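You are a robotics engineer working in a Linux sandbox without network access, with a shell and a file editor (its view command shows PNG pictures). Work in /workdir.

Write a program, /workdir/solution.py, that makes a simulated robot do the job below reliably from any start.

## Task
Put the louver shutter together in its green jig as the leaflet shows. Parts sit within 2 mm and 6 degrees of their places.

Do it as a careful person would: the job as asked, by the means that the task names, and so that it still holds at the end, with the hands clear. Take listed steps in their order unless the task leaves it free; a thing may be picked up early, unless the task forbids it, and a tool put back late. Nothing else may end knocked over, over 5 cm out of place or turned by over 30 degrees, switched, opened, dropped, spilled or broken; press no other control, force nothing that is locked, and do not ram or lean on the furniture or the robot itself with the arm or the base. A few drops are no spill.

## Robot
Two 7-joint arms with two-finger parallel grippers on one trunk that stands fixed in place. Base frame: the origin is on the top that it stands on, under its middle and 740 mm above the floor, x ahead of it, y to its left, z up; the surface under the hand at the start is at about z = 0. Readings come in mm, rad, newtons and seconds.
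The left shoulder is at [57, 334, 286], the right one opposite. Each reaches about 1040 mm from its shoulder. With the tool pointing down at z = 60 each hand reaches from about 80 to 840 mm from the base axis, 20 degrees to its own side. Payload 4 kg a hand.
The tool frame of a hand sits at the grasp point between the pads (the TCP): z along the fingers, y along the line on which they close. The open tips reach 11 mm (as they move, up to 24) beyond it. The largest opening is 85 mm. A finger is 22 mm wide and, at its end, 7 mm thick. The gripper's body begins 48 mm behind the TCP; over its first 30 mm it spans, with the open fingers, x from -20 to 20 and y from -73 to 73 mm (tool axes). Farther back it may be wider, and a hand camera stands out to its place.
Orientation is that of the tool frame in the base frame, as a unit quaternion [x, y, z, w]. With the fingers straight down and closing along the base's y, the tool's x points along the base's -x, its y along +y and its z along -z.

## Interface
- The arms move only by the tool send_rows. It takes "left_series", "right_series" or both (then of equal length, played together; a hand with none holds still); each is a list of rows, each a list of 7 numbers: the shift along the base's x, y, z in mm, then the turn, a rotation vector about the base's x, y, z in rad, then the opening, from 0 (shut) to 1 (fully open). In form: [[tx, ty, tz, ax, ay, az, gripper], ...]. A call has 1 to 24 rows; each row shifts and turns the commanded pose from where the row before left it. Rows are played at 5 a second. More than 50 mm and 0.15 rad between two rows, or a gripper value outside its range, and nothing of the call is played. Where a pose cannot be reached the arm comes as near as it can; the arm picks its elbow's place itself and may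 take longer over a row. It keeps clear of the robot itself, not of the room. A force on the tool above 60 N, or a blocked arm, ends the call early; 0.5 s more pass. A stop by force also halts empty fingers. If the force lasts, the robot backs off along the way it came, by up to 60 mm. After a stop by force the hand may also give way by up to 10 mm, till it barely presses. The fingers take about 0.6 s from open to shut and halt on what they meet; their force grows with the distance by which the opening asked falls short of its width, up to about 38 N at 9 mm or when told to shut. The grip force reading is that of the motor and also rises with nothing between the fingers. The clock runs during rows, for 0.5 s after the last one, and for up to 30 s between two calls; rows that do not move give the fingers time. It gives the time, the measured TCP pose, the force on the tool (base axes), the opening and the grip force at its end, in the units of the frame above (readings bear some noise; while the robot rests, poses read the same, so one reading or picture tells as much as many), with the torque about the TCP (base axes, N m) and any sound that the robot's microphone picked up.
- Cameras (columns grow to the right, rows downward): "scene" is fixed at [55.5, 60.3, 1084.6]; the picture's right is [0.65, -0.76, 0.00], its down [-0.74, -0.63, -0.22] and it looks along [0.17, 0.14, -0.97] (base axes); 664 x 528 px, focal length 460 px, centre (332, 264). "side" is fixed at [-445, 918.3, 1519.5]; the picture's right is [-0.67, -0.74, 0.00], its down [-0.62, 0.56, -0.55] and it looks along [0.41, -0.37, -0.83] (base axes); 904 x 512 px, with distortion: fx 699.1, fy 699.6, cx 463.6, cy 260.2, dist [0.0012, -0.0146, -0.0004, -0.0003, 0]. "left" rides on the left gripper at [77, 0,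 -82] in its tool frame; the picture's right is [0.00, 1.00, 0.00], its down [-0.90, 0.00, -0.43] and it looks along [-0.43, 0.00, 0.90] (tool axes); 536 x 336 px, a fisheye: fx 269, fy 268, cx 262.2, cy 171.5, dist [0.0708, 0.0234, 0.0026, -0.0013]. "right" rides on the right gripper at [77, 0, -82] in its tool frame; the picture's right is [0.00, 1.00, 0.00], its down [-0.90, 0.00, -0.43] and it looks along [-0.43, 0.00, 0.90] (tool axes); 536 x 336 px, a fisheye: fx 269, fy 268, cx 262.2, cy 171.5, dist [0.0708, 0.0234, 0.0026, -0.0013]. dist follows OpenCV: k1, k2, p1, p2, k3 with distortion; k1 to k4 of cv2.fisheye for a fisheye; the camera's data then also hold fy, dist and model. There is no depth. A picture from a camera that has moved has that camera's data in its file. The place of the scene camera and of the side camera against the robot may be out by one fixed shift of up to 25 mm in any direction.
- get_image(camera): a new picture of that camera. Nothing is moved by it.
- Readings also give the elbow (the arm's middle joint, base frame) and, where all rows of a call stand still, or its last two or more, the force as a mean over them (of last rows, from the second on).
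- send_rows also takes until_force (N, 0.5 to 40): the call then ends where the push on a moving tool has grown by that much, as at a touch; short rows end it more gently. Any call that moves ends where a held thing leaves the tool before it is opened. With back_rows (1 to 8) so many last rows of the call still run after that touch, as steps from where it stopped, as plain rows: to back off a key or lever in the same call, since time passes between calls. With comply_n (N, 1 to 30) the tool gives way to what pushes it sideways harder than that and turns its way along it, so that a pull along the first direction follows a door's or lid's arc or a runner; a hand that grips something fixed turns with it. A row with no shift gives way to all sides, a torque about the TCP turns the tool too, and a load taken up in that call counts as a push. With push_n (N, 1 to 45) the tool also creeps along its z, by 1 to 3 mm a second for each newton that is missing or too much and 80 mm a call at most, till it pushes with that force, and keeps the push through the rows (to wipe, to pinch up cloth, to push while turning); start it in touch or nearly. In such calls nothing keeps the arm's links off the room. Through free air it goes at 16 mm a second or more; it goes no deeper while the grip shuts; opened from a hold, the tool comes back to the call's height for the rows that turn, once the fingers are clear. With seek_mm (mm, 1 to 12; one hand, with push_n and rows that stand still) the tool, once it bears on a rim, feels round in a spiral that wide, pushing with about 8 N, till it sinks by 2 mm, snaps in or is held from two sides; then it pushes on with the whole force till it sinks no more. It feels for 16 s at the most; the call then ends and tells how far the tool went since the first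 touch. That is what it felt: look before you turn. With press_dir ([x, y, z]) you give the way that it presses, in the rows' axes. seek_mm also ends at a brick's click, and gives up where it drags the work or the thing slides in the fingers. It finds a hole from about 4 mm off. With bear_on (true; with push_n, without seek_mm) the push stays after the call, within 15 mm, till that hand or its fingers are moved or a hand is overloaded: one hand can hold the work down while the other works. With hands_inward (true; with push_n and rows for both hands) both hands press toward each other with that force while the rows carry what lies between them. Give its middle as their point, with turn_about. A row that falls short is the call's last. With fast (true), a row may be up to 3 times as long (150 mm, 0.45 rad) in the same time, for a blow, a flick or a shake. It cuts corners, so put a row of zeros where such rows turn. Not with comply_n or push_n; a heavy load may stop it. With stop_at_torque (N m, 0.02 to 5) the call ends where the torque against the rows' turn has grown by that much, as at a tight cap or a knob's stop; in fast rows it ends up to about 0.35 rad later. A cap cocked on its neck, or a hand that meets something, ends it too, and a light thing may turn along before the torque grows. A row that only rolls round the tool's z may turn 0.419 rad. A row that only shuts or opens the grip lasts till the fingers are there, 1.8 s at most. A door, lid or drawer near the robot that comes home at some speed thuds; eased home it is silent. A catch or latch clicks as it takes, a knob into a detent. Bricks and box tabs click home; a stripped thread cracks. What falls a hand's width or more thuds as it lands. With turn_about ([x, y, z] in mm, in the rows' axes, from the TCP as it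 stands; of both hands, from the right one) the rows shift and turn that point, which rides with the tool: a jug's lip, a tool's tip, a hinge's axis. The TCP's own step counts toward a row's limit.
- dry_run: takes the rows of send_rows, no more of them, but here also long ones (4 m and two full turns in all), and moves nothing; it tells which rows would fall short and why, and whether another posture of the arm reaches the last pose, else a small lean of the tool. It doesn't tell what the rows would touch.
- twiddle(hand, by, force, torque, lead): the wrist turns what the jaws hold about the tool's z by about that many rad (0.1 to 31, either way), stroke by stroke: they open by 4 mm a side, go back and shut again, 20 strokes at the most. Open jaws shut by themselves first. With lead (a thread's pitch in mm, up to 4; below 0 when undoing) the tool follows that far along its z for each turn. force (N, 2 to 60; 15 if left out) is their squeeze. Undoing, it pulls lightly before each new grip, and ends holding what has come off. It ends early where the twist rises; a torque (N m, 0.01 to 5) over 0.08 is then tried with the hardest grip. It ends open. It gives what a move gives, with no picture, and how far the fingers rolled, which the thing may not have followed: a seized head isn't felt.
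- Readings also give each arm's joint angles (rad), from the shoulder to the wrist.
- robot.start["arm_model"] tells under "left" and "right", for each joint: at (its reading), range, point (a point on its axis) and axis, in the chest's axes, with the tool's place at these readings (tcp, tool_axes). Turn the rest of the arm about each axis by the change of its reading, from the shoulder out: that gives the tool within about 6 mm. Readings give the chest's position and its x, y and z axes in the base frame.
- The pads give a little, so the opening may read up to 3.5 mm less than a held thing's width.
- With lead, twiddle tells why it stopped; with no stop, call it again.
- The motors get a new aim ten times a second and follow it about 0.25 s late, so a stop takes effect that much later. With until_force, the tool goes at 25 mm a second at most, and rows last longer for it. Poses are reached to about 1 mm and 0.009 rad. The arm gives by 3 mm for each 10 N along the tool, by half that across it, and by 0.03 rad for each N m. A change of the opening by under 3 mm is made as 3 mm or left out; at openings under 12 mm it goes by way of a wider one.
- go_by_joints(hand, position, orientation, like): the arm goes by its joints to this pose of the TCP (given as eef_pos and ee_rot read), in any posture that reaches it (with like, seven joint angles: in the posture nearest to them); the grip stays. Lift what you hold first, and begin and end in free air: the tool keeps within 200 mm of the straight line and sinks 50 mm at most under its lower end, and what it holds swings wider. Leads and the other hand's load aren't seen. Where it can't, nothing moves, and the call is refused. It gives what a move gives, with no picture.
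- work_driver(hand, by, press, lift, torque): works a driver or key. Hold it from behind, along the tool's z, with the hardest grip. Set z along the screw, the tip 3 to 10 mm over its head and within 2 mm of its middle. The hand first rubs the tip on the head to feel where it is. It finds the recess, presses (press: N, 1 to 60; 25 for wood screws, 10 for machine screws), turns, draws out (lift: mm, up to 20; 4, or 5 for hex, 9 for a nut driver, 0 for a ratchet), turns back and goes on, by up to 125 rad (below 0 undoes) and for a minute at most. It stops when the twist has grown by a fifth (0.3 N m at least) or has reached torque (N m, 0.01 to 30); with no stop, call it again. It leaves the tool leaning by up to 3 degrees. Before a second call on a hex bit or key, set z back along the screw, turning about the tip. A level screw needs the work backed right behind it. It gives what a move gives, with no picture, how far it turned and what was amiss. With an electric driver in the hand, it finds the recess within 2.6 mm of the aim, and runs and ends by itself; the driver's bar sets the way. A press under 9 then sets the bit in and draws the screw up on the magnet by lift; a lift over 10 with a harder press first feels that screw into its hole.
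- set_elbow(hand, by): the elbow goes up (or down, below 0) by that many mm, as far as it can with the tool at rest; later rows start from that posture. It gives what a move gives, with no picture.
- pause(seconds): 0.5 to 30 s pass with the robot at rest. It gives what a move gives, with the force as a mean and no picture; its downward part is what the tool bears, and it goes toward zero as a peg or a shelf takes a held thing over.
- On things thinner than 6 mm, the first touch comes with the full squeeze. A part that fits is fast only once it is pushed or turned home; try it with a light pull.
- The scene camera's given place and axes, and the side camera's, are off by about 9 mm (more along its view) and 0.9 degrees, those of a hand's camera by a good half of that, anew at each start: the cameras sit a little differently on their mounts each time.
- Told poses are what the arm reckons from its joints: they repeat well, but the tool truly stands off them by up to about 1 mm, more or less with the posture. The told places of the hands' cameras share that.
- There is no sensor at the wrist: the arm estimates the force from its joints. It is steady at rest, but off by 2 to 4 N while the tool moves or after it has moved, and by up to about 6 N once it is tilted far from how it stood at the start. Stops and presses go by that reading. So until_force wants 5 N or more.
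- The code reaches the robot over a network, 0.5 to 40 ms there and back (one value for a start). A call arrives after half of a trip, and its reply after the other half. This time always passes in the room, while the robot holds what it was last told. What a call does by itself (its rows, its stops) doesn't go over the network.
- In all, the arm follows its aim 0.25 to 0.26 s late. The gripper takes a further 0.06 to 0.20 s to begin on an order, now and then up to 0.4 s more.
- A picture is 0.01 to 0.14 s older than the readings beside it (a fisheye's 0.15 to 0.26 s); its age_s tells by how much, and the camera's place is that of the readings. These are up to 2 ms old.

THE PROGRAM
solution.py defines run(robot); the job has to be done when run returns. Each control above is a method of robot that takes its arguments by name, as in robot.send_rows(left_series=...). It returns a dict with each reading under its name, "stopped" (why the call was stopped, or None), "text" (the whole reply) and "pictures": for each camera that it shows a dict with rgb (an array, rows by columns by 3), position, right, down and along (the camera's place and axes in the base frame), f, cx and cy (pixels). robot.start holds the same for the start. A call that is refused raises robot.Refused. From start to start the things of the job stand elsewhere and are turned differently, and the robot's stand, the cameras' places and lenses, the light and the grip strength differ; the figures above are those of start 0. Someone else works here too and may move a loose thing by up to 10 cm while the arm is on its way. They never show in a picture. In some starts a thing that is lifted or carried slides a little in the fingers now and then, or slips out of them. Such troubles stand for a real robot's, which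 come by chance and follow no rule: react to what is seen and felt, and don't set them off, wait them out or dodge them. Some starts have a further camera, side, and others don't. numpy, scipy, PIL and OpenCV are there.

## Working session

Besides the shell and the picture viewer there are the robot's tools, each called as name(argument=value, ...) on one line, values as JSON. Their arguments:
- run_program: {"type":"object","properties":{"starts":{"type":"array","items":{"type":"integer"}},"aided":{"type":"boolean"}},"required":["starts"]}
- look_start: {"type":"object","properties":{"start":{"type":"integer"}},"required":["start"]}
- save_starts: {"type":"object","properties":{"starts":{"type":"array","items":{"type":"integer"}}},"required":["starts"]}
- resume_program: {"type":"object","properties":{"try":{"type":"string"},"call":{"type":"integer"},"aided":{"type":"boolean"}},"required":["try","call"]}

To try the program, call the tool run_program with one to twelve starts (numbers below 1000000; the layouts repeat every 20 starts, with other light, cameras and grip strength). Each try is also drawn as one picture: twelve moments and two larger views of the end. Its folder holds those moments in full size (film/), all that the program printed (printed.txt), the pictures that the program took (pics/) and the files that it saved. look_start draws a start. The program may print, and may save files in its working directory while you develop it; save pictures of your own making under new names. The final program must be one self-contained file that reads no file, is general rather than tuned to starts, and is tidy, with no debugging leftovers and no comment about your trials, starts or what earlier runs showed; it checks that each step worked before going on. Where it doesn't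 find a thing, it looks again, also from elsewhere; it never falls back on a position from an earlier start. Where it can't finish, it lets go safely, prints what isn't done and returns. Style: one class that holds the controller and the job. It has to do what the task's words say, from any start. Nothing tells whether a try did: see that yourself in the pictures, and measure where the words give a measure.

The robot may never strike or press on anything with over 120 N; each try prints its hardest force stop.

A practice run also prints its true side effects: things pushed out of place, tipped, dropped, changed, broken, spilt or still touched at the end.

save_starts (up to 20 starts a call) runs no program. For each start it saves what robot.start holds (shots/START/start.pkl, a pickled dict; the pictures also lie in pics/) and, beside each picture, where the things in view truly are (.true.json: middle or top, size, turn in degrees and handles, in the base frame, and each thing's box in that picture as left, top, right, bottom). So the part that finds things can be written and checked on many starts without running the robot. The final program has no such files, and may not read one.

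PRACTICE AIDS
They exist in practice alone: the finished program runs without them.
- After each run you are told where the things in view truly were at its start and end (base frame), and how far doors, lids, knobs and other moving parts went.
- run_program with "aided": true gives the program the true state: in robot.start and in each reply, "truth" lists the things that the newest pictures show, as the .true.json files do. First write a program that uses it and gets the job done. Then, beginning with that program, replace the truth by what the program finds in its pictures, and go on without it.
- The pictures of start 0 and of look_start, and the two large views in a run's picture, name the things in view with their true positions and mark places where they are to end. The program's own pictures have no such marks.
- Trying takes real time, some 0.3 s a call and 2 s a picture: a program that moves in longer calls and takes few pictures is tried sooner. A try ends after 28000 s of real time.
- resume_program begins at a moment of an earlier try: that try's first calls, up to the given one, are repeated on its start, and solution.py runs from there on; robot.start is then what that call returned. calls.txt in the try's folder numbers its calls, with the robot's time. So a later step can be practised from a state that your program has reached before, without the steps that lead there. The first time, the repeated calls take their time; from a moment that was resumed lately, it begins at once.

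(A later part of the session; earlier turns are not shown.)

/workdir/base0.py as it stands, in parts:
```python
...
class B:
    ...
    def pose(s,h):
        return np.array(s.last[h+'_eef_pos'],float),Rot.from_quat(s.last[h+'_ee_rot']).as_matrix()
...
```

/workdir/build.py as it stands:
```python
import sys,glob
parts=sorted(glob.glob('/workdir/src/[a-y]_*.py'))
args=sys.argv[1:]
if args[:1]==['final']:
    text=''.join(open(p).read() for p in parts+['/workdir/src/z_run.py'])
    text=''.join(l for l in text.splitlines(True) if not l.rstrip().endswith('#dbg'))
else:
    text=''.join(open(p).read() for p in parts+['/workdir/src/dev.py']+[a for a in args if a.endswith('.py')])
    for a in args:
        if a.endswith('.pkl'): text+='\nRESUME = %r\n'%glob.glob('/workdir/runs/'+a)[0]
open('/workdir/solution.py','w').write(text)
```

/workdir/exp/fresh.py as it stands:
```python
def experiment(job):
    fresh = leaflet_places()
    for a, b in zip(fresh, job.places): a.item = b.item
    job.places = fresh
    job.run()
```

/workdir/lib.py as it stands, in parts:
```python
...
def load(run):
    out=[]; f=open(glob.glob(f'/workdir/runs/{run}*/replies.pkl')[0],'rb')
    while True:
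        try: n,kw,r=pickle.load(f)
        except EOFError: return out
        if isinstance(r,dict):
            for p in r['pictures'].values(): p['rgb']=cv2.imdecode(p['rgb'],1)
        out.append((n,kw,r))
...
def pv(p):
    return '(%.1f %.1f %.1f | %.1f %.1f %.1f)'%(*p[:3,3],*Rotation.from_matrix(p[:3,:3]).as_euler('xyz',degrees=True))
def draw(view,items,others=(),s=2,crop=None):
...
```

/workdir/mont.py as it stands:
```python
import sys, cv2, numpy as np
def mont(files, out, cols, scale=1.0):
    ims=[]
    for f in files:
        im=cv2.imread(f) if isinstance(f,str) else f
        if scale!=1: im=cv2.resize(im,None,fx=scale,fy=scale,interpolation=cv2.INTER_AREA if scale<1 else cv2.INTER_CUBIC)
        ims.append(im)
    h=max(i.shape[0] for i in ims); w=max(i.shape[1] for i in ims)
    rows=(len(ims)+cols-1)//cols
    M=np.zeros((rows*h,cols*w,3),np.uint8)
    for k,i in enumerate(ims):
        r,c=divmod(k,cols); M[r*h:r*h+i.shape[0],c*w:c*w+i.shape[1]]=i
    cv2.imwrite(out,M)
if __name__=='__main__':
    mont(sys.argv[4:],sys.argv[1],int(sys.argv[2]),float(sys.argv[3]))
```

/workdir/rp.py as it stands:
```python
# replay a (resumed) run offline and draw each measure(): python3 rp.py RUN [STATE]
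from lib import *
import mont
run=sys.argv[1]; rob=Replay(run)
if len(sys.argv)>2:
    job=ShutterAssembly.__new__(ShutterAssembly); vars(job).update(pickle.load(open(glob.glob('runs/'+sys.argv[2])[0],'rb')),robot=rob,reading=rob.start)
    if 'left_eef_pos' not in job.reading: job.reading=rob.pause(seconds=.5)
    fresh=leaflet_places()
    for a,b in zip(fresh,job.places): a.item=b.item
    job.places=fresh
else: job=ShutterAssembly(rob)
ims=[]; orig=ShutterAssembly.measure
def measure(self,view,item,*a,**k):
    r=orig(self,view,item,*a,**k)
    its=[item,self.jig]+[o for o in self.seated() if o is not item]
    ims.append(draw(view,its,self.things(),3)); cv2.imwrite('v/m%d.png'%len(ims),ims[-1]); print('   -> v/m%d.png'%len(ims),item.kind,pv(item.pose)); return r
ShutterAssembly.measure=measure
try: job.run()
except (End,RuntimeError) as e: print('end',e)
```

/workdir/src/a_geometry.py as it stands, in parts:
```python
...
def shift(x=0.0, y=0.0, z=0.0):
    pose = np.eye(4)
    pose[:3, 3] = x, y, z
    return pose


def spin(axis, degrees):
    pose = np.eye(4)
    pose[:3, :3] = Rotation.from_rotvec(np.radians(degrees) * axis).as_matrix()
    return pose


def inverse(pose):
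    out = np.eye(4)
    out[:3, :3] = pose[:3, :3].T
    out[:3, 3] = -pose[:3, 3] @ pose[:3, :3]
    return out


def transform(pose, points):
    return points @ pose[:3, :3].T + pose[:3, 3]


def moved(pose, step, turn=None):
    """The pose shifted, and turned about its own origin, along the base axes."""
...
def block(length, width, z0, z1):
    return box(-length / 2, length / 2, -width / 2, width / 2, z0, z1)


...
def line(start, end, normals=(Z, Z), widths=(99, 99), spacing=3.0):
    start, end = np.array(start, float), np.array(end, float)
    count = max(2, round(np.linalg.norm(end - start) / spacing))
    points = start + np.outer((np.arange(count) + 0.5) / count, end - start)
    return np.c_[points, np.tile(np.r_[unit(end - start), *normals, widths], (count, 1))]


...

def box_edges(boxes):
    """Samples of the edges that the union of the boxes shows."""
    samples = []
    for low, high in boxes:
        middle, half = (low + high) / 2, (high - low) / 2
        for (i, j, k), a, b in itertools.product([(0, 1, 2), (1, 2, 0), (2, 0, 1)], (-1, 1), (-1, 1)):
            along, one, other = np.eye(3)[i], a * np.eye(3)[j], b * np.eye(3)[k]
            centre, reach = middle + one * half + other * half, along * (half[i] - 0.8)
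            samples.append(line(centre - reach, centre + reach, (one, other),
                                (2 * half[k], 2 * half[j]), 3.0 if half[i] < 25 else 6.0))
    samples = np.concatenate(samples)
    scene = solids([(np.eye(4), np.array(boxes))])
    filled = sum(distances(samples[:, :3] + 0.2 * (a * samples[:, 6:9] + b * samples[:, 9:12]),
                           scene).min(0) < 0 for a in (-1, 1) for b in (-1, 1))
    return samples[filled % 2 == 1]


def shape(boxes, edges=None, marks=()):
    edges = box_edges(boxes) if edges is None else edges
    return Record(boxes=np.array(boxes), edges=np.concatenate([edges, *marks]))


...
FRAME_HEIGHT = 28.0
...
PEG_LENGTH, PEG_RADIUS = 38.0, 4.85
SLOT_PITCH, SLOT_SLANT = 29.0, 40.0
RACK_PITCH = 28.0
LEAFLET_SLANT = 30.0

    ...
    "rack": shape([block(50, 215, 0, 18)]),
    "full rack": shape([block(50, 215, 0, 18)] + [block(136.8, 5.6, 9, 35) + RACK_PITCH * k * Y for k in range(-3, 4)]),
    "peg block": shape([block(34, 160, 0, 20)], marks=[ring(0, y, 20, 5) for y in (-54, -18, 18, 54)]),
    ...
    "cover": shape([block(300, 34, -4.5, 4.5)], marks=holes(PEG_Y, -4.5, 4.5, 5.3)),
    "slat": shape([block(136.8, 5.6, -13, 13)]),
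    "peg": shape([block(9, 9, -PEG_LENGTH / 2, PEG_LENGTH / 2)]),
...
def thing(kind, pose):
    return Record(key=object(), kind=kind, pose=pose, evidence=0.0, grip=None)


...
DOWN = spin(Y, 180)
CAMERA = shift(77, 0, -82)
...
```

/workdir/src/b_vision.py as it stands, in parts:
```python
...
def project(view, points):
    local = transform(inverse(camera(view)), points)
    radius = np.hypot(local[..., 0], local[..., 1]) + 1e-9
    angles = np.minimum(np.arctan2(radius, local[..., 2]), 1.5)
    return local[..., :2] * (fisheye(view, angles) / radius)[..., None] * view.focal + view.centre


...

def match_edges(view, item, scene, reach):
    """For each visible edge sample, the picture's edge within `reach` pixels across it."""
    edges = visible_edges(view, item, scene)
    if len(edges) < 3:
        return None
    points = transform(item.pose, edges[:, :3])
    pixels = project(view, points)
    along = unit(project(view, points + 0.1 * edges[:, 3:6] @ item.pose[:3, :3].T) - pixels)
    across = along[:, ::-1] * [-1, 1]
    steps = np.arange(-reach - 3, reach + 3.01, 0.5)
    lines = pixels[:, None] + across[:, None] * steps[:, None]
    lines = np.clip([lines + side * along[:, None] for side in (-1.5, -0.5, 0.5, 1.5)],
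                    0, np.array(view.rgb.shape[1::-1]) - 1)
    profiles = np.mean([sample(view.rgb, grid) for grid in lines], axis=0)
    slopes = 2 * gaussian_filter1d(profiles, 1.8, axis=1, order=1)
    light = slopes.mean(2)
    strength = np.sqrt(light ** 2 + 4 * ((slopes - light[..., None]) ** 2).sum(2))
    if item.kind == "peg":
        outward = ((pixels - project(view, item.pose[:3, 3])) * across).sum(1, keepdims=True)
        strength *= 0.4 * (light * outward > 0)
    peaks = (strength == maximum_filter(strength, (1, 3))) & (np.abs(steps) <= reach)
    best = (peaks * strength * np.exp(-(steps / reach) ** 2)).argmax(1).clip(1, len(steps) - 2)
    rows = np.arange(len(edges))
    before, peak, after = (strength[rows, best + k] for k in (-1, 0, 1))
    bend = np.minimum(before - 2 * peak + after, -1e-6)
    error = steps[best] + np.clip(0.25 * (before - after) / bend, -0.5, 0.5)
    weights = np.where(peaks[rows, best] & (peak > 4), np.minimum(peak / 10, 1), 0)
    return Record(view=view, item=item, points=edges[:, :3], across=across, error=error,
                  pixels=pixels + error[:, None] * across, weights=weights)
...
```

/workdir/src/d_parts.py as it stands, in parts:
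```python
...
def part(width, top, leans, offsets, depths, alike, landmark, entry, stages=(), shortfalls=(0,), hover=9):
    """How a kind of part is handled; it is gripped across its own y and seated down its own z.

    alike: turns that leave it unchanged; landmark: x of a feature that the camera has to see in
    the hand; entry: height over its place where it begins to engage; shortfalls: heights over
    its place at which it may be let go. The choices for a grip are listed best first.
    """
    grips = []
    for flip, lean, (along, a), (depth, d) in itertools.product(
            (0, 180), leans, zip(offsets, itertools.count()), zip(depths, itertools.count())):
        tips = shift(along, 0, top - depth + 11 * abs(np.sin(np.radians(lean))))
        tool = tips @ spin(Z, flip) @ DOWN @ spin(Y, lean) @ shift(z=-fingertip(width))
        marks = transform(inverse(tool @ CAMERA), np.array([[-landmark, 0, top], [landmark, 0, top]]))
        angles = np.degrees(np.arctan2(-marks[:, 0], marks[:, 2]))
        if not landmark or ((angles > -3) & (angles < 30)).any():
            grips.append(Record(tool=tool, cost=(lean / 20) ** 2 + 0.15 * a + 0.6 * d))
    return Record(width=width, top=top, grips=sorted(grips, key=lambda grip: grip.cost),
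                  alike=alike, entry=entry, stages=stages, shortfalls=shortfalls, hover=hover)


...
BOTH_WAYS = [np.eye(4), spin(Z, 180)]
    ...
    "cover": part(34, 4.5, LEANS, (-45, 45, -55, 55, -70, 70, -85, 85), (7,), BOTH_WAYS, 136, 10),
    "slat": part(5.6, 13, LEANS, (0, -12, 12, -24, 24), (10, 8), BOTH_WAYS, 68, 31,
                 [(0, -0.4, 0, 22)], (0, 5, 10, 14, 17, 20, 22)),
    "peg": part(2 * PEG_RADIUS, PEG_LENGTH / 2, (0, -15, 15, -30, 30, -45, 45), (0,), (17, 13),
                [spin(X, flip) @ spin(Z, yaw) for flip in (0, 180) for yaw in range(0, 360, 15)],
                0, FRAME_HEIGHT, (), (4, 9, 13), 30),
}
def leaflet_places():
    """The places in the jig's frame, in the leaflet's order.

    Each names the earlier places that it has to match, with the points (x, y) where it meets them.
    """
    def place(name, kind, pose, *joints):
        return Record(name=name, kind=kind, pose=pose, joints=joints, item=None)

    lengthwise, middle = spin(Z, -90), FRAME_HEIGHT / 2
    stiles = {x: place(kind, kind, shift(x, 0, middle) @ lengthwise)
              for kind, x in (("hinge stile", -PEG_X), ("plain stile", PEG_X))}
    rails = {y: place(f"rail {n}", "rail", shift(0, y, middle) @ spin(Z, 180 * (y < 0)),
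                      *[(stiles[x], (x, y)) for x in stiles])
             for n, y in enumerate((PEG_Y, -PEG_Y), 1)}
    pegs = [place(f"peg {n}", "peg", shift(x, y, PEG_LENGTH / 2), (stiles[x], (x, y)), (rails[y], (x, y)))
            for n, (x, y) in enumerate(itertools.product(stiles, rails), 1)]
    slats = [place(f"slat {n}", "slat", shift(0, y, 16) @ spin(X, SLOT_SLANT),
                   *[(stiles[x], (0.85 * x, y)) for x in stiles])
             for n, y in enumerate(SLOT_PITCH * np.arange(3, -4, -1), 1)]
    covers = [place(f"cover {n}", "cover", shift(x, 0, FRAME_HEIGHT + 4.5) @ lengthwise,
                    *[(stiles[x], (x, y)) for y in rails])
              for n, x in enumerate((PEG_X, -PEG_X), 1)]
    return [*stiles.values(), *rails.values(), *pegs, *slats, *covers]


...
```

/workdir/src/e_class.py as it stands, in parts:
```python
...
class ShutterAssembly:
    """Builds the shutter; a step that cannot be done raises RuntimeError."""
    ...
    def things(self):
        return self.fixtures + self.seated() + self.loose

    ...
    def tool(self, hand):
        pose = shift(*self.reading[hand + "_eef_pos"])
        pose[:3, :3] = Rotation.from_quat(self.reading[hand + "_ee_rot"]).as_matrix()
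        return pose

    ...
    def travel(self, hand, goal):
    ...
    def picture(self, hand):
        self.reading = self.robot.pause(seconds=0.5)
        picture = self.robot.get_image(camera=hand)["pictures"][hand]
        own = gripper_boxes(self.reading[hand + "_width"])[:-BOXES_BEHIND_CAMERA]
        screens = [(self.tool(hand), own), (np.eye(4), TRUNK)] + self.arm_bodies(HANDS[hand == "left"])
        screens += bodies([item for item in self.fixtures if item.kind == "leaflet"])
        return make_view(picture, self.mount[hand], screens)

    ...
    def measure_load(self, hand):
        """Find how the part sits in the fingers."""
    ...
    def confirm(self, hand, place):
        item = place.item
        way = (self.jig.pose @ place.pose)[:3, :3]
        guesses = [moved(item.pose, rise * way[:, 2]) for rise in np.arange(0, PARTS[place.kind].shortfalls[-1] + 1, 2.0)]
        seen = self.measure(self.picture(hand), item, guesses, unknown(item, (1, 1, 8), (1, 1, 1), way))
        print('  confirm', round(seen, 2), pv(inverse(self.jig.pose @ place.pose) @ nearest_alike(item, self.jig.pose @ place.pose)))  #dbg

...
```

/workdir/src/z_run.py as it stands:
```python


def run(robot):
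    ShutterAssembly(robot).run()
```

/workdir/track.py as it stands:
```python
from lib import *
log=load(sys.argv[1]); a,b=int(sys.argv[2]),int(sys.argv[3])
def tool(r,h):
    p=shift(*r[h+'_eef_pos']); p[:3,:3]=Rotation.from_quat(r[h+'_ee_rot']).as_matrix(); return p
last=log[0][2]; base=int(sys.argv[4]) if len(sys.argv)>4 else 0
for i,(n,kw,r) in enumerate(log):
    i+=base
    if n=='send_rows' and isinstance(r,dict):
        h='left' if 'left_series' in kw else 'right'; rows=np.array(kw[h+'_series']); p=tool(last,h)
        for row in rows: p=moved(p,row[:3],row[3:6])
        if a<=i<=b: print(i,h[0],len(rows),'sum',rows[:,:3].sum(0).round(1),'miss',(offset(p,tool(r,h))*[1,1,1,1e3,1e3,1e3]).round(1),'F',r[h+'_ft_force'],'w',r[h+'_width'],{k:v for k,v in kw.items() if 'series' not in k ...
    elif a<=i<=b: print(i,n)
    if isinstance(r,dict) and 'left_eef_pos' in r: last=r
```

```bash
cd /workdir && python3 - <<'E'
p='src/a_geometry.py'; s=open(p).read()
s=s.replace('''def box_edges(boxes):
    """Samples of the edges that the union of the boxes shows."""''','''def box_edges(boxes, count=None):
    """Samples of the edges that the union of the boxes shows; `count` on each, if given."""''')
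s=s.replace('''            samples.append(line(centre - reach, centre + reach, (one, other),
                                (2 * half[k], 2 * half[j]), 3.0 if half[i] < 25 else 6.0))''','''            spacing = 2 * (half[i] - 0.8) / count if count else 3.0 if half[i] < 25 else 6.0
            samples.append(line(centre - reach, centre + reach, (one, other), (2 * half[k], 2 * half[j]), spacing))''')
s=s.replace('''    "slat": shape([block(136.8, 5.6, -13, 13)]),''','''    "slat": shape([SLAT], box_edges([SLAT], 12)),''')
s=s.replace('''[block(136.8, 5.6, 9, 35) + RACK_PITCH * k * Y for k in range(-3, 4)]''','''[SLAT + (0, RACK_PITCH * k, 22) for k in range(-3, 4)]''')
s=s.replace('''RACK_PITCH = 28.0
''','''SLAT = block(136.8, 5.6, -13, 13)
RACK_PITCH = 28.0
''')
open(p,'w').write(s)

p='src/b_vision.py'; s=open(p).read()
s=s.replace('''    if item.kind == "peg":
        outward = ((pixels - project(view, item.pose[:3, 3])) * across).sum(1, keepdims=True)
        strength *= 0.4 * (light * outward > 0)
''','''    if item.kind in ("peg", "slat"):
        middle, bounding, tint = tinted_face(item, edges)
        inward = ((project(view, middle) - pixels) * across).sum(1, keepdims=True)
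        strength[bounding] *= 0.4 * (slopes @ tint * inward > 0)[bounding]
''')
s=s.replace('''def match_edges(''','''def tinted_face(item, edges):
    """A peg is darker than all around it, a slat's top paler: that face's middle, edges and tint."""
    if item.kind == "peg":
        return item.pose[:3, 3], np.full(len(edges), True), -np.ones(3)
    up = item.pose[2, :3]
    normal = np.sign(up) * (np.abs(up) == np.abs(up).max())
    bounding = (edges[:, 6:12].reshape(-1, 2, 3) @ normal).max(1) > 0.9
    return transform(item.pose, normal * SLAT[1]), bounding, np.array([1, 1, -0.8])


def match_edges(''')
open(p,'w').write(s)

p='src/d_parts.py'; s=open(p).read()
s=s.replace('''0, FRAME_HEIGHT, (), (4, 9, 13), 30),''','''0, FRAME_HEIGHT - 3, (), (3, 6, 9), 30),''').replace('(17, 13),','(15, 12),')
s=s.replace('shift(x, y, PEG_LENGTH / 2)','shift(x, y, 3 + PEG_LENGTH / 2)')
open(p,'w').write(s)
p='src/e_class.py'; s=open(p).read()
s=s.replace('''        item = place.item
        way =''','''        item, tool = place.item, self.tool(hand)
        upright = Rotation.align_vectors([-Z], [tool[:3, 2]])[0].as_rotvec()
        self.travel(hand, moved(tool, (100 - tool[2, 3]) * Z, upright))
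        way =''')
open(p,'w').write(s)
E
cat > t7.py <<'E'
from lib import *
import mont
st=pickle.load(open('runs/016_start3/state_265.pkl','rb'))
job=ShutterAssembly.__new__(ShutterAssembly); vars(job).update(st)
log=load('016_start3'); idx=[i for i,(n,k,r) in enumerate(log) if n=='get_image']
class R:
    def pause(s,**k): return log[s.i-1][2]
    def get_image(s,**k): return log[s.i][2]
job.robot=R(); h='left'
for j in (13,16,17,18):
    job.robot.i=idx[j]; job.reading=log[idx[j]-1][2]
    it=thing('slat',None); it.grip=inverse(shift(0,0,27.3)@spin(X,180)); job.held[h]=it
    t=time.time(); job.measure_load(h); print(time.time()-t)
E
python3 t7.py;  python3 build.py exp/fresh.py 016_start3/state_239.pkl
```

```text
  in hand 0.63 (2.4 -0.1 5.8 | 1.0 -3.3 0.7) 6.0
0.5460727214813232
  in hand 0.62 (3.1 0.1 -0.9 | -0.0 -1.1 -0.1) 6.0
0.38356828689575195
  in hand 0.5 (0.9 0.0 0.1 | 0.0 1.4 0.3) 6.0
0.38941383361816406
  in hand 0.63 (0.6 0.4 -0.7 | -0.0 2.9 0.4) 6.0
0.3858020305633545
```

```bash
cd /workdir && cat > t7.py <<'E'
from lib import *
import mont
st=pickle.load(open('runs/016_start3/state_265.pkl','rb'))
job=ShutterAssembly.__new__(ShutterAssembly); vars(job).update(st)
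log=load('016_start3'); idx=[i for i,(n,k,r) in enumerate(log) if n=='get_image']
class R:
    def pause(s,**k): return log[s.i-1][2]
    def get_image(s,**k): return log[s.i][2]
job.robot=R(); h='left'; ims=[[],[],[],[]]
def crop(v,it,k):
    im=draw(v,[it],job.things(),8); ims[k].append(im[55*8:100*8,245*8:290*8]); ims[k+1].append(im[291*8:336*8,245*8:290*8])
for j in (13,16,17,18):
    job.robot.i=idx[j]; job.reading=log[idx[j]-1][2]
    it=thing('slat',None); it.grip=inverse(shift(0,0,27.3)@spin(X,180)); job.held[h]=it
    v=job.picture(h); job.picture=lambda h:v; it.pose=job.tool(h)@it.grip; crop(v,it,0)
    t=time.time(); job.measure_load(h); crop(v,it,2); del job.picture; print(pv(v.drift.pose))
mont.mont(sum(ims,[]),'v/a.png',4)
E
python3 t7.py
```

```text
  in hand 0.63 (2.4 -0.1 5.8 | 1.0 -3.3 0.7) 6.0
(-0.1 0.1 -0.1 | 0.0 -0.0 -0.0)
  in hand 0.62 (3.1 0.1 -0.9 | -0.0 -1.1 -0.1) 6.0
(-0.1 0.2 0.2 | -0.0 -0.0 0.0)
  in hand 0.5 (0.9 0.0 0.1 | 0.0 1.4 0.3) 6.0
(0.1 0.2 0.2 | -0.0 0.0 0.0)
  in hand 0.63 (0.6 0.4 -0.7 | -0.0 2.9 0.4) 6.0
(-0.2 -0.0 0.4 | -0.0 -0.0 0.0)
```

View /workdir/v/a.png

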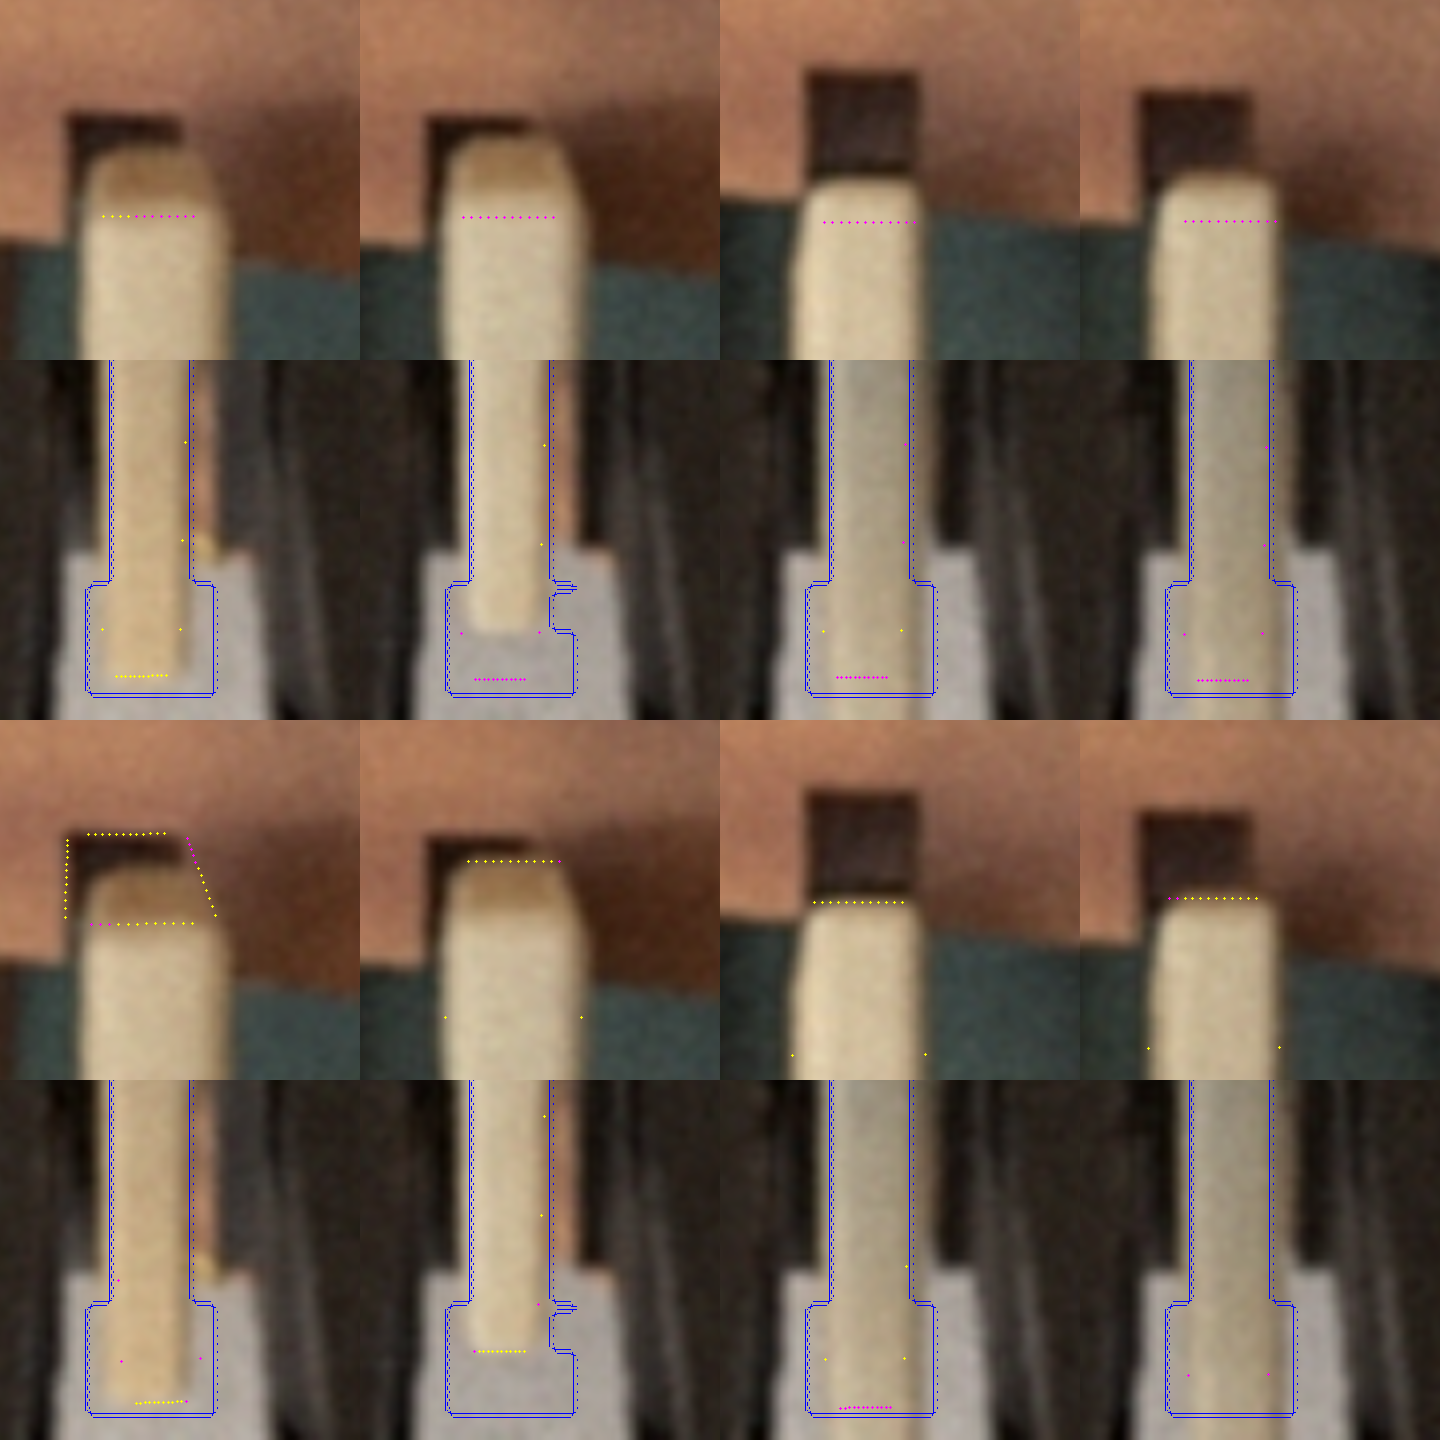

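```bash
cd /workdir && python3 track.py 016_start3 239 284 153 | cut -c1-150; python3 - <<'E'
from lib import *
log=load('016_start3')
print(log[120][2]['text']); print([k for k in log[120][2]])
print({l for n,k,r in log if isinstance(r,dict) for l in r.get('text','').split('\n') if 'ound' in l or 'hear' in l})
E
```

```text
239 r 17 sum [   1.7 -476.9  212. ] miss [-0.2 -0.9 -0.1  1.3 -4.3 -0.6] F [-0.5, 2.2, 1.5] w 19.5   dt 4.3
240 l 24 sum [ -28.4 -599.5 -172.8] miss [-0.3 -0.6  0.2  5.6 -1.1  4.8] F [0.7, -0.1, 1.3] w 36.0   dt 5.8
241 l 10 sum [ -90.1 -234.6  -67.6] miss [-0.3 -0.   0.   0.6 -0.4 -2. ] F [0.1, 1.4, 1.3] w 36.0   dt 2.5
242 pause
243 get_image
244 l 2 sum [0.9 0.9 0. ] miss [ 0.4 -0.1  0.1 -1.3  4.   0.7] F [-0.1, 1.2, 1.6] w 16.0   dt 1.1
245 l 2 sum [-0.9  0.9  0. ] miss [-0.2 -0.7  0.3  0.   0.   0. ] F [0.0, 1.3, 1.9] w 16.0   dt 0.9
246 l 7 sum [  0.    0.  -31.7] miss [ 0.1  0.7 -0.7  2.  -0.  -0. ] F [1.3, 1.2, 0.6] w 16.0 {'until_force': 10}  dt 1.9
247 l 3 sum [0. 0. 0.] miss [-0.3  0.2  0.9 -2.  -6.   0. ] F [1.4, 0.4, 1.0] w 6.0   dt 1.6
248 l 3 sum [ 0.   0.  35.9] miss [ 0.1 -0.3  0.8 -2.  -2.   0. ] F [-1.0, 2.8, 0.7] w 6.0   dt 1.1
249 l 12 sum [ 35.1 317.5  -6.7] miss [-0.3 -0.2 -1.2  4.1 -0.2  4.2] F [0.0, 2.7, 1.8] w 6.0   dt 2.9
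250 pause
251 get_image
252 l 1 sum [-0.   1.9 -2.3] miss [ 0.5 -0.   0.1  0.   0.   0. ] F [-0.7, 2.7, 3.1] w 6.0   dt 1.1
253 l 2 sum [0.9 0.  0. ] miss [-0.4 -0.2  0.2 -4.5  0.9  2.1] F [-1.2, 1.8, 2.6] w 6.0   dt 0.9
254 l 2 sum [0.9 0.9 0. ] miss [ 0.7  0.  -0.3  1.9  0.  -0. ] F [-1.7, 2.2, 1.8] w 6.0   dt 0.9
255 l 2 sum [-0.9  0.   0. ] miss [-0.1  0.  -0.2  0.   0.   0. ] F [-1.3, 2.3, 1.7] w 6.0   dt 0.9
256 l 2 sum [0.  0.  0.9] miss [-0.1  0.1  0.1  0.   0.   0. ] F [-1.4, 2.2, 1.4] w 6.0   dt 0.9
257 l 14 sum [ -0.   11.1 -13.2] miss [ 0.1  0.5  0.8 -0.   2.6 -1.2] F [-0.3, 2.3, 2.8] w 6.0 {'until_force': 12}  dt 3.3
258 l 2 sum [ 0.  -0.9 -0.9] miss [-0.6  0.5  0.2  2.5  2.6 -1.2] F [-0.4, 4.2, 4.8] w 6.0   dt 0.9
259 l 2 sum [0.9 0.  0. ] miss [-0.1  0.   0.2  0.1 -1.4  3.8] F [-1.4, 4.1, 3.7] w 6.0   dt 0.9
260 l 19 sum [ -0.   15.2 -18.2] miss [ 0.  -2.3  2.4  1.8 -3.6 -7.7] F [-4.1, 0.7, 10.8] w 6.0 {'until_force': 12}  dt 4.4
261 l 3 sum [0. 0. 0.] miss [0. 0. 0. 0. 0. 0.] F [-0.7, 0.7, 1.8] w 16.0   dt 1.7
262 l 4 sum [  0.  -31.   36.9] miss [ 0.3  1.3 -2.9  0.   0.   0. ] F [-2.0, 0.8, 1.1] w 16.0   dt 1.3
263 pause
264 get_image
265 l 11 sum [ -36.7 -287.4   -1.5] miss [-0.6 -0.3  0.   2.   2.   2.8] F [-0.6, 2.7, 2.4] w 36.0   dt 3.3
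266 pause
267 get_image
268 l 2 sum [0.9 0.  0. ] miss [ 0.5  0.4 -0.4 -6.   2.  -1.3] F [-1.3, 1.8, 2.0] w 16.0   dt 1.1
269 l 2 sum [-0.9  0.   0. ] miss [-0.   0.2 -0.1  0.   0.   0. ] F [-0.5, 1.7, 2.0] w 16.0   dt 0.9
270 l 7 sum [  0.    0.  -30.6] miss [-0.3 -0.1 -0.1  2.  -0.  -0. ] F [-1.2, 1.3, 0.4] w 16.0 {'until_force': 10}  dt 1.9
271 l 3 sum [0. 0. 0.] miss [ 0.1  0.  -0.1  0.   0.   0. ] F [-1.3, 1.5, 0.5] w 6.0   dt 1.5
272 l 3 sum [ 0.   0.  35.9] miss [-0.2  0.   0.7 -2.   0.   0. ] F [-0.9, 1.5, 1.6] w 6.0   dt 1.1
273 l 10 sum [ 35.5 260.6  -6.2] miss [-0.4 -0.3 -0.7  2.3 -1.9 -1.1] F [-0.6, 1.4, 1.2] w 6.0   dt 2.6
274 pause
275 get_image
276 l 1 sum [-0.   1.9 -2.3] miss [ 0.3 -0.3 -0.1  0.   0.   0. ] F [0.4, 1.3, 2.9] w 6.0   dt 1.1
277 l 2 sum [-3.6  0.   0. ] miss [ 0.   0.2 -0.1 -0.  -1.5  1.4] F [0.6, 1.0, 3.4] w 6.0   dt 0.9
278 l 11 sum [ -0.    8.4 -10. ] miss [0.8 0.4 2.  2.5 6.3 0.2] F [0.6, 1.2, 5.9] w 6.0 {'until_force': 12}  dt 2.7
279 l 2 sum [-0.9 -0.9 -0.9] miss [ 0.5  0.6  0.8  1.9  3.1 -2.1] F [0.6, 2.2, 7.3] w 6.5   dt 0.9
280 l 2 sum [-0.9  0.  -0.9] miss [ 0.6 -0.3  0.7 -0.   0.7 -1.9] F [1.9, 1.8, 8.8] w 6.5   dt 0.9
281 l 20 sum [ -0.   16.  -19.1] miss [ 0.  -9.2 12.1  0.  -2.4 -5.1] F [-1.4, 1.6, 4.1] w 6.5 {'until_force': 12} STOP dt 3.5
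282 l 2 sum [  0.  -16.9  20.2] miss [-0.1 -0.5 -0.4 -1.9 -0.7  1.9] F [-1.2, 2.8, 1.0] w 6.0   dt 0.9
283 pause
284 get_image
t: 457.7
left_eef_pos: [336.4, 34.6, 78.9]
left_ee_rot: [0.939, 0.0, 0.001, -0.343]
left_ft_force: [-0.6, 1.4, 1.2]
left_torque: [-0.17, 0.2, 0.0]
left_width: 6.0
left_grip_force: 20.6
left_joint angles: [1.22, 0.951, 0.293, 1.405, 0.138, 1.405, -1.037]
left_elbow: [183.2, 9.0, 528.9]
right_eef_pos: [419.9, -580.0, 319.9]
right_ee_rot: [0.985, -0.174, 0.002, -0.001]
right_ft_force: [-0.5, 2.3, 1.5]
right_torque: [-0.58, -0.07, -0.11]
right_width: 19.5
right_grip_force: 0.2
right_joint angles: [-0.442, 0.309, 0.239, 1.45, -0.077, 1.389, 0.335]
right_elbow: [174.9, -390.1, 686.0]
left joints allow a turn about the tool's z of: [4.887, -2.967]
chest position: [0.2, 0.1, 285.7]
chest axes: [[1.0, 0.0, 0.0], [0.0, 1.0, 0.0], [0.0, 0.0, 1.0]]
['stopped', 'text', 't', 'left_eef_pos', 'left_ee_rot', 'left_ft_force', 'left_torque', 'left_width', 'left_grip_force', 'left_joint angles', 'left_elbow', 'right_eef_pos', 'right_ee_rot', 'right_ft_force', 'right_torque', 'right_width', 'right_grip_force', 'right_joint angles', 'right_elbow', "left joints allow a turn about the tool's z of", 'chest position', 'chest axes', 'truth', 'pictures']
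set()
```

```bash
cd /workdir && python3 - <<'E'
from lib import *
for lean in (-12,12):
    tool=shift(0,0,3)@DOWN@spin(Y,lean)@shift(z=-24); print(lean,(tool@CAMERA)[:3,3])
E
```

```text
-12 [-97.36   0.    90.67]
12 [-53.28   0.   122.69]
```

```bash
cd /workdir && python3 - <<'E'
p='src/d_parts.py'; s=open(p).read()
a=s.index('    "slat": part('); b=s.index('    "peg": part(')
s=s[:a]+'''    "slat": part(5.6, 13, (-12, -7, -19, -26), (0,), (13, 10, 8), BOTH_WAYS, 0, 31,
                 [(-0.6, -0.3, 3, 31), (1.1, -0.3, 3, 22)], (0, 5, 10, 14, 17, 20, 22), 16),
'''+s[b:]
s=s.replace("cost=(lean / 20) ** 2","cost=((lean - leans[0]) / 20) ** 2")
open(p,'w').write(s)
E
python3 build.py exp/fresh.py 016_start3/state_239.pkl
```

```text
(no output)
```

resume_program(try="016_start3", call=239)

```text
start 3: the program ran to its end; ended at 655 s after 192 calls; force stops 0; side effects: door slat3 is still touched; picture: runs/018_start3/film.png
truly, at the start (base frame, mm): hinge stile middle [335.0, 257.0, 14.0], turned -177.0 degrees; plain stile middle [306.0, 343.0, 14.0], turned 178.0 degrees; shutter rail middle [445.0, -295.0, 14.0], turned 1.0 degrees; cover strip middle [308.0, 415.0, 5.0], turned 1.0 degrees; shutter rail middle [515.0, -327.0, 14.0], turned -3.0 degrees; cover strip middle [330.0, 515.0, 5.0], turned 12.0 degrees; corner peg middle [515.0, 141.0, 19.0], turned -10.0 degrees; corner peg middle [654.0, -231.0, 19.0], turned -62.0 degrees; corner peg middle [507.0, -185.0, 19.0], turned 98.0 degrees; corner peg middle [395.0, -353.0, 19.0], turned 39.0 degrees; louver slat middle [302.0, -226.0, 22.0], turned -90.0 degrees; louver slat middle [302.0, -254.0, 22.0], turned -90.0 degrees; louver slat middle [302.0, -282.0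, 22.0], turned -90.0 degrees; louver slat middle [302.0, -310.0, 22.0], turned -90.0 degrees; louver slat middle [302.0, -338.0, 22.0], turned -90.0 degrees; louver slat middle [302.0, -366.0, 22.0], turned -90.0 degrees
truly, at the end (base frame, mm): hinge stile middle [256.0, 20.0, 26.0], turned -90.0 degrees; plain stile middle [415.0, 20.0, 26.0], turned -90.0 degrees; shutter rail middle [337.0, -110.0, 26.0], turned -90.0 degrees; cover strip middle [308.0, 415.0, 5.0], turned 1.0 degrees; shutter rail middle [337.0, 150.0, 26.0], turned -90.0 degrees; cover strip middle [330.0, 515.0, 5.0], turned 12.0 degrees; corner peg middle [258.0, -111.0, 34.0], turned -108.0 degrees; corner peg middle [415.0, -110.0, 34.0], turned 88.0 degrees; corner peg middle [258.0, 150.0, 34.0], turned 169.0 degrees; corner peg middle [415.0, 150.0, 34.0], turned -169.0 degrees; louver slat middle [302.0, -226.0, 22.0], turned -90.0 degrees; louver slat middle [302.0, -254.0, 22.0], turned -90.0 degrees; louver slat middle [302.0, -282.0, 22.0], turned -90.0 degrees; louver slat middle [336.0, -8.0, 59.0], turned -90.0 degrees; louver slat middle [337.0, 48.0, 28.0], turned -90.0 degrees; louver slat middle [338.0, 77.0, 28.0], turned -90.0 degrees
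1 0.5 | -0.1 0.2 0.1) [-1.1, 1.8, 6.8]
  elbow 12 [ 62.  33.  18. 106. -14.  43. -32.] [ 0.7  0.2 -0.4 -0.  -0.  -0. ]
  confirm 0.73 (0.1 -0.7 0.6 | -0.8 -0.2 -0.0)
slat 4 call 374 right cost 0.3 0.1 0.1 grip (7.9 0.0 26.6 | 180.0 19.0 -0.0) 15.6 15.6 0 cpu 0.0
  look 0.85 (301.9 -310.6 22.1 | 0.0 -0.0 -0.0) moved [-0.2 -0.2 -0. ]
  gripped 6.0 20.6 [-0.2, 2.6, 1.1] (-1.0 -0.1 -0.2 | -0.3 -0.2 -0.2)
  in hand 0.77 (1.4 -0.7 3.0 | 0.5 1.1 -0.2) 6.0
  insert (-0.8 0.5 39.1 | 0.2 2.8 -0.1) -> (-0.8 0.2 31.5 | 0.3 3.0 -0.2) [-0.7, 0.9, 5.4]
  insert (0.8 -0.3 31.5 | -0.2 2.8 0.1) -> (1.7 -0.3 22.9 | -0.2 2.8 0.1) [-2.1, 2.3, 5.6]
   [399] stopped: stopped in row 20 (right hand): the force on the tool changed by as much as was asked; the commanded pose now lies on the row's line, as far along as the tool got
  insert (-0.5 -0.1 23.3 | -0.3 0.0 -0.2) -> (-0.3 0.4 3.8 | -0.3 0.1 -0.2) [1.0, -0.2, 3.3]
  in hand 0.76 (0.8 -0.1 -0.2 | 0.2 0.8 0.1) 6.0
  insert (0.8 0.1 36.9 | -0.2 -3.3 0.0) -> (1.2 -0.5 30.9 | -0.1 -3.3 -0.1) [-0.1, 0.0, 2.8]
  insert (-0.7 -0.6 31.3 | -0.1 -2.8 -0.0) -> (-0.1 -0.3 22.9 | 0.1 -2.8 0.2) [3.7, 0.0, 6.4]
   [414] stopped: stopped in row 19 (right hand): the force on the tool changed by as much as was asked; the commanded pose now lies on the row's line, as far along as the tool got
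  insert (-0.4 0.1 22.9 | -0.2 0.1 -0.1) -> (-0.0 -0.4 3.8 | 0.1 0.4 0.2) [1.7, 2.9, 4.1]
  in hand 0.74 (0.3 0.5 3.0 | 0.6 -0.9 -0.1) 6.0
  insert (-0.3 -0.9 39.8 | -0.1 2.9 -0.2) -> (0.7 0.8 33.0 | 0.3 3.1 -0.2) [1.3, 0.5, 7.0]
  insert (0.6 0.1 33.0 | -0.0 3.0 0.1) -> (0.5 0.4 23.7 | -0.0 3.3 0.1) [0.9, 2.8, 6.7]
   [430] stopped: stopped in row 18 (right hand): the force on the tool changed by as much as was asked; the commanded pose now lies on the row's line, as far along as the tool got
  insert (-0.1 -0.0 23.5 | -0.1 -0.2 -0.1) -> (0.2 0.5 7.2 | 0.0 0.1 -0.1) [-1.8, 2.3, 2.2]
Traceback (most recent call last):
  File "solution.py", line 1180, in run
    experiment(job) if 'experiment' in globals() else job.run()
    ~~~~~~~~~~^^^^^
  File "solution.py", line 1188, in experiment
    job.run()
    ~~~~~~~^^
  File "solution.py", line 1135, in run
    self.fill(place)
    ~~~~~~~~~^^^^^^^
  File "solution.py", line 1126, in fill
    self.seat(plan, place)
    ~~~~~~~~~^^^^^^^^^^^^^
  File "solution.py", line 1099, in seat
    raise RuntimeError(f"{place.name} does not go in")
RuntimeError: slat 4 does not go in

calls 431 real 141 cpu 9 robot t 654.9
```

```bash
cd /workdir && cut -c1-130 runs/018_start3/printed.txt | grep -v stopped | head -42; python3 rp.py 018_start3 016_start3/state_239.pkl | grep v/m; python3 - <<'E'
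import cv2,mont,glob
ims=[cv2.imread('v/m%d.png'%k)[:,640:960] for k in (1,3,4,5,7,8)]
mont.mont(ims,'v/a.png',6)
E
```

```text
slat 1 call 239 right cost 0.3 0.1 0.1 grip (7.9 0.0 26.6 | 180.0 19.0 -0.0) 15.6 15.6 0 cpu 0.0
  look 0.79 (302.3 -394.5 22.1 | 0.0 -0.0 -0.1) moved [-0.1 -0.2 -0. ]
  gripped 6.0 20.7 [0.1, 1.3, 2.0] (0.2 0.1 0.4 | 0.3 -0.0 -0.1)
  elbow 24 [ 22.  45.  -8. 108. -59.  46.  28.] [ 0.94  0.12  0.22 -0.    0.01 -0.  ]
  in hand 0.67 (0.9 -0.2 6.0 | 1.0 1.6 -0.3) 6.0
  insert (-0.6 -0.3 43.5 | 0.1 2.7 0.0) -> (-0.7 -0.2 31.7 | 0.3 3.0 -0.1) [-0.2, -0.3, 5.0]
  insert (1.0 -0.0 31.6 | -0.1 2.9 -0.1) -> (0.8 0.2 22.2 | -0.1 2.7 -0.2) [-0.2, -0.9, 1.4]
  insert (-0.0 -0.2 22.6 | -0.2 -0.2 -0.1) -> (1.0 -0.1 5.4 | -0.1 -0.5 0.2) [-1.2, -0.4, 3.0]
  in hand 0.66 (-1.3 -0.3 -5.1 | 0.9 0.7 0.2) 6.0
  insert (0.6 -0.1 31.1 | 0.0 -2.8 -0.1) -> (0.7 -0.0 31.2 | 0.0 -2.8 -0.1) [-0.7, 0.6, 0.6]
  insert (-1.2 -0.8 30.7 | 0.0 -2.8 -0.1) -> (-1.2 -0.9 21.9 | 0.1 -2.7 0.0) [-0.6, 0.1, 1.8]
  insert (0.8 0.3 22.0 | -0.4 -0.1 0.1) -> (0.9 -0.2 0.6 | -0.4 0.1 0.0) [-0.4, -3.6, 2.4]
  confirm 0.73 (0.1 -0.1 -0.6 | -1.1 0.1 -0.1)
slat 2 call 288 right cost 0.3 0.1 0.1 grip (7.9 0.0 26.6 | 180.0 19.0 -0.0) 15.6 15.6 0 cpu 0.1
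  look 0.82 (301.9 -366.5 22.1 | 0.0 -0.0 -0.0) moved [-0.4 -0.1  0. ]
  gripped 6.0 20.7 [0.0, 2.1, 2.5] (-0.1 -0.2 -0.2 | -0.2 -0.1 -0.2)
  in hand 0.62 (-0.3 -0.3 -3.4 | 0.4 -0.0 -0.2) 6.0
  insert (-0.5 -0.7 33.5 | -0.2 3.0 -0.1) -> (-0.7 -0.3 31.1 | -0.1 3.0 -0.1) [-0.4, 0.6, 1.0]
  insert (0.9 -0.5 31.3 | 0.0 2.9 0.0) -> (0.7 -0.3 22.9 | 0.0 3.0 -0.1) [-2.8, 1.0, 3.6]
  insert (0.1 -0.1 22.9 | -0.3 -0.1 0.2) -> (0.5 0.2 -0.3 | -0.2 -0.1 0.0) [-2.6, -1.7, 6.0]
  confirm 0.75 (0.2 -0.1 -0.8 | -0.9 -0.0 -0.0)
slat 3 call 312 right cost 0.3 0.1 0.1 grip (7.9 0.0 26.6 | 180.0 19.0 -0.0) 15.6 15.6 0 cpu 0.1
  look 0.81 (302.0 -338.7 22.1 | 0.0 -0.0 0.1) moved [-0.2 -0.3 -0. ]
  gripped 6.0 20.4 [0.3, 1.6, 1.4] (-0.6 -0.0 0.5 | 0.4 -0.2 0.0)
  in hand 0.71 (0.9 -0.7 3.7 | 0.7 1.1 -0.4) 6.0
  insert (-0.8 0.7 41.1 | 0.1 3.1 0.1) -> (-0.6 0.9 30.5 | 0.2 3.1 0.1) [-0.6, 1.1, 0.6]
  insert (0.7 -0.6 30.6 | 0.2 3.1 0.2) -> (1.3 -0.3 22.5 | 0.1 3.1 0.2) [-1.5, 1.7, 1.8]
  insert (0.6 -0.3 22.7 | -0.1 -0.1 -0.2) -> (0.5 -0.0 3.1 | -0.1 -0.0 -0.2) [-0.7, 0.2, 3.0]
  in hand 0.69 (-0.1 0.4 0.5 | 0.3 1.4 0.1) 6.0
  insert (0.1 -0.2 36.4 | 0.1 -2.9 -0.0) -> (-0.3 -0.4 30.6 | 0.1 -3.0 0.0) [-1.3, -0.1, 2.0]
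  insert (-1.1 -0.4 30.3 | -0.0 -3.0 0.1) -> (-1.2 -0.4 23.2 | 0.1 -3.0 0.0) [2.7, 0.2, 1.0]
  insert (0.4 -0.1 23.7 | -0.0 -0.0 0.1) -> (0.5 -0.3 3.7 | 0.2 0.2 -0.1) [-1.2, 0.6, 3.8]
  in hand 0.67 (-0.7 0.2 -3.8 | 0.1 0.8 0.0) 6.0
  insert (-0.8 -0.2 33.1 | -0.0 3.0 0.1) -> (-0.2 -0.3 31.5 | -0.1 2.9 0.1) [0.4, 1.7, 3.0]
  insert (0.9 -0.1 31.7 | 0.2 3.2 -0.1) -> (0.8 -0.1 22.6 | 0.2 3.2 -0.2) [-1.9, 1.2, 5.0]
  insert (0.2 -0.2 23.0 | -0.2 -0.1 0.0) -> (-0.0 -0.1 0.5 | -0.1 0.2 0.1) [-1.1, 1.8, 6.8]
  elbow 12 [ 62.  33.  18. 106. -14.  43. -32.] [ 0.7  0.2 -0.4 -0.  -0.  -0. ]
  confirm 0.73 (0.1 -0.7 0.6 | -0.8 -0.2 -0.0)
slat 4 call 374 right cost 0.3 0.1 0.1 grip (7.9 0.0 26.6 | 180.0 19.0 -0.0) 15.6 15.6 0 cpu 0.0
  look 0.85 (301.9 -310.6 22.1 | 0.0 -0.0 -0.0) moved [-0.2 -0.2 -0. ]
  gripped 6.0 20.6 [-0.2, 2.6, 1.1] (-1.0 -0.1 -0.2 | -0.3 -0.2 -0.2)
  in hand 0.77 (1.4 -0.7 3.0 | 0.5 1.1 -0.2) 6.0
   -> v/m1.png slat (338.4 73.2 68.7 | 40.8 1.8 0.8)
   -> v/m2.png slat (336.3 79.5 59.8 | 40.6 -0.1 0.6)
   -> v/m3.png slat (336.8 107.2 27.5 | 39.0 0.1 0.0)
   -> v/m4.png slat (336.5 50.0 60.8 | 40.3 0.1 -0.2)
   -> v/m5.png slat (337.0 78.3 27.3 | 39.1 0.0 0.0)
   -> v/m6.png slat (337.6 16.6 67.2 | 40.8 1.0 0.4)
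   -> v/m7.png slat (337.3 17.9 63.8 | 40.1 1.2 0.4)
   -> v/m8.png slat (336.1 19.9 60.5 | 40.3 0.8 -0.4)
   -> v/m9.png slat (337.0 48.0 28.0 | 39.2 -0.1 -0.1)
   -> v/m10.png slat (338.3 -12.7 65.6 | 40.7 0.7 0.4)
   -> v/m11.png slat (336.4 -11.4 64.0 | 39.9 0.8 -0.0)
   -> v/m12.png slat (334.4 -13.8 65.2 | 40.5 -0.1 -0.7)
```

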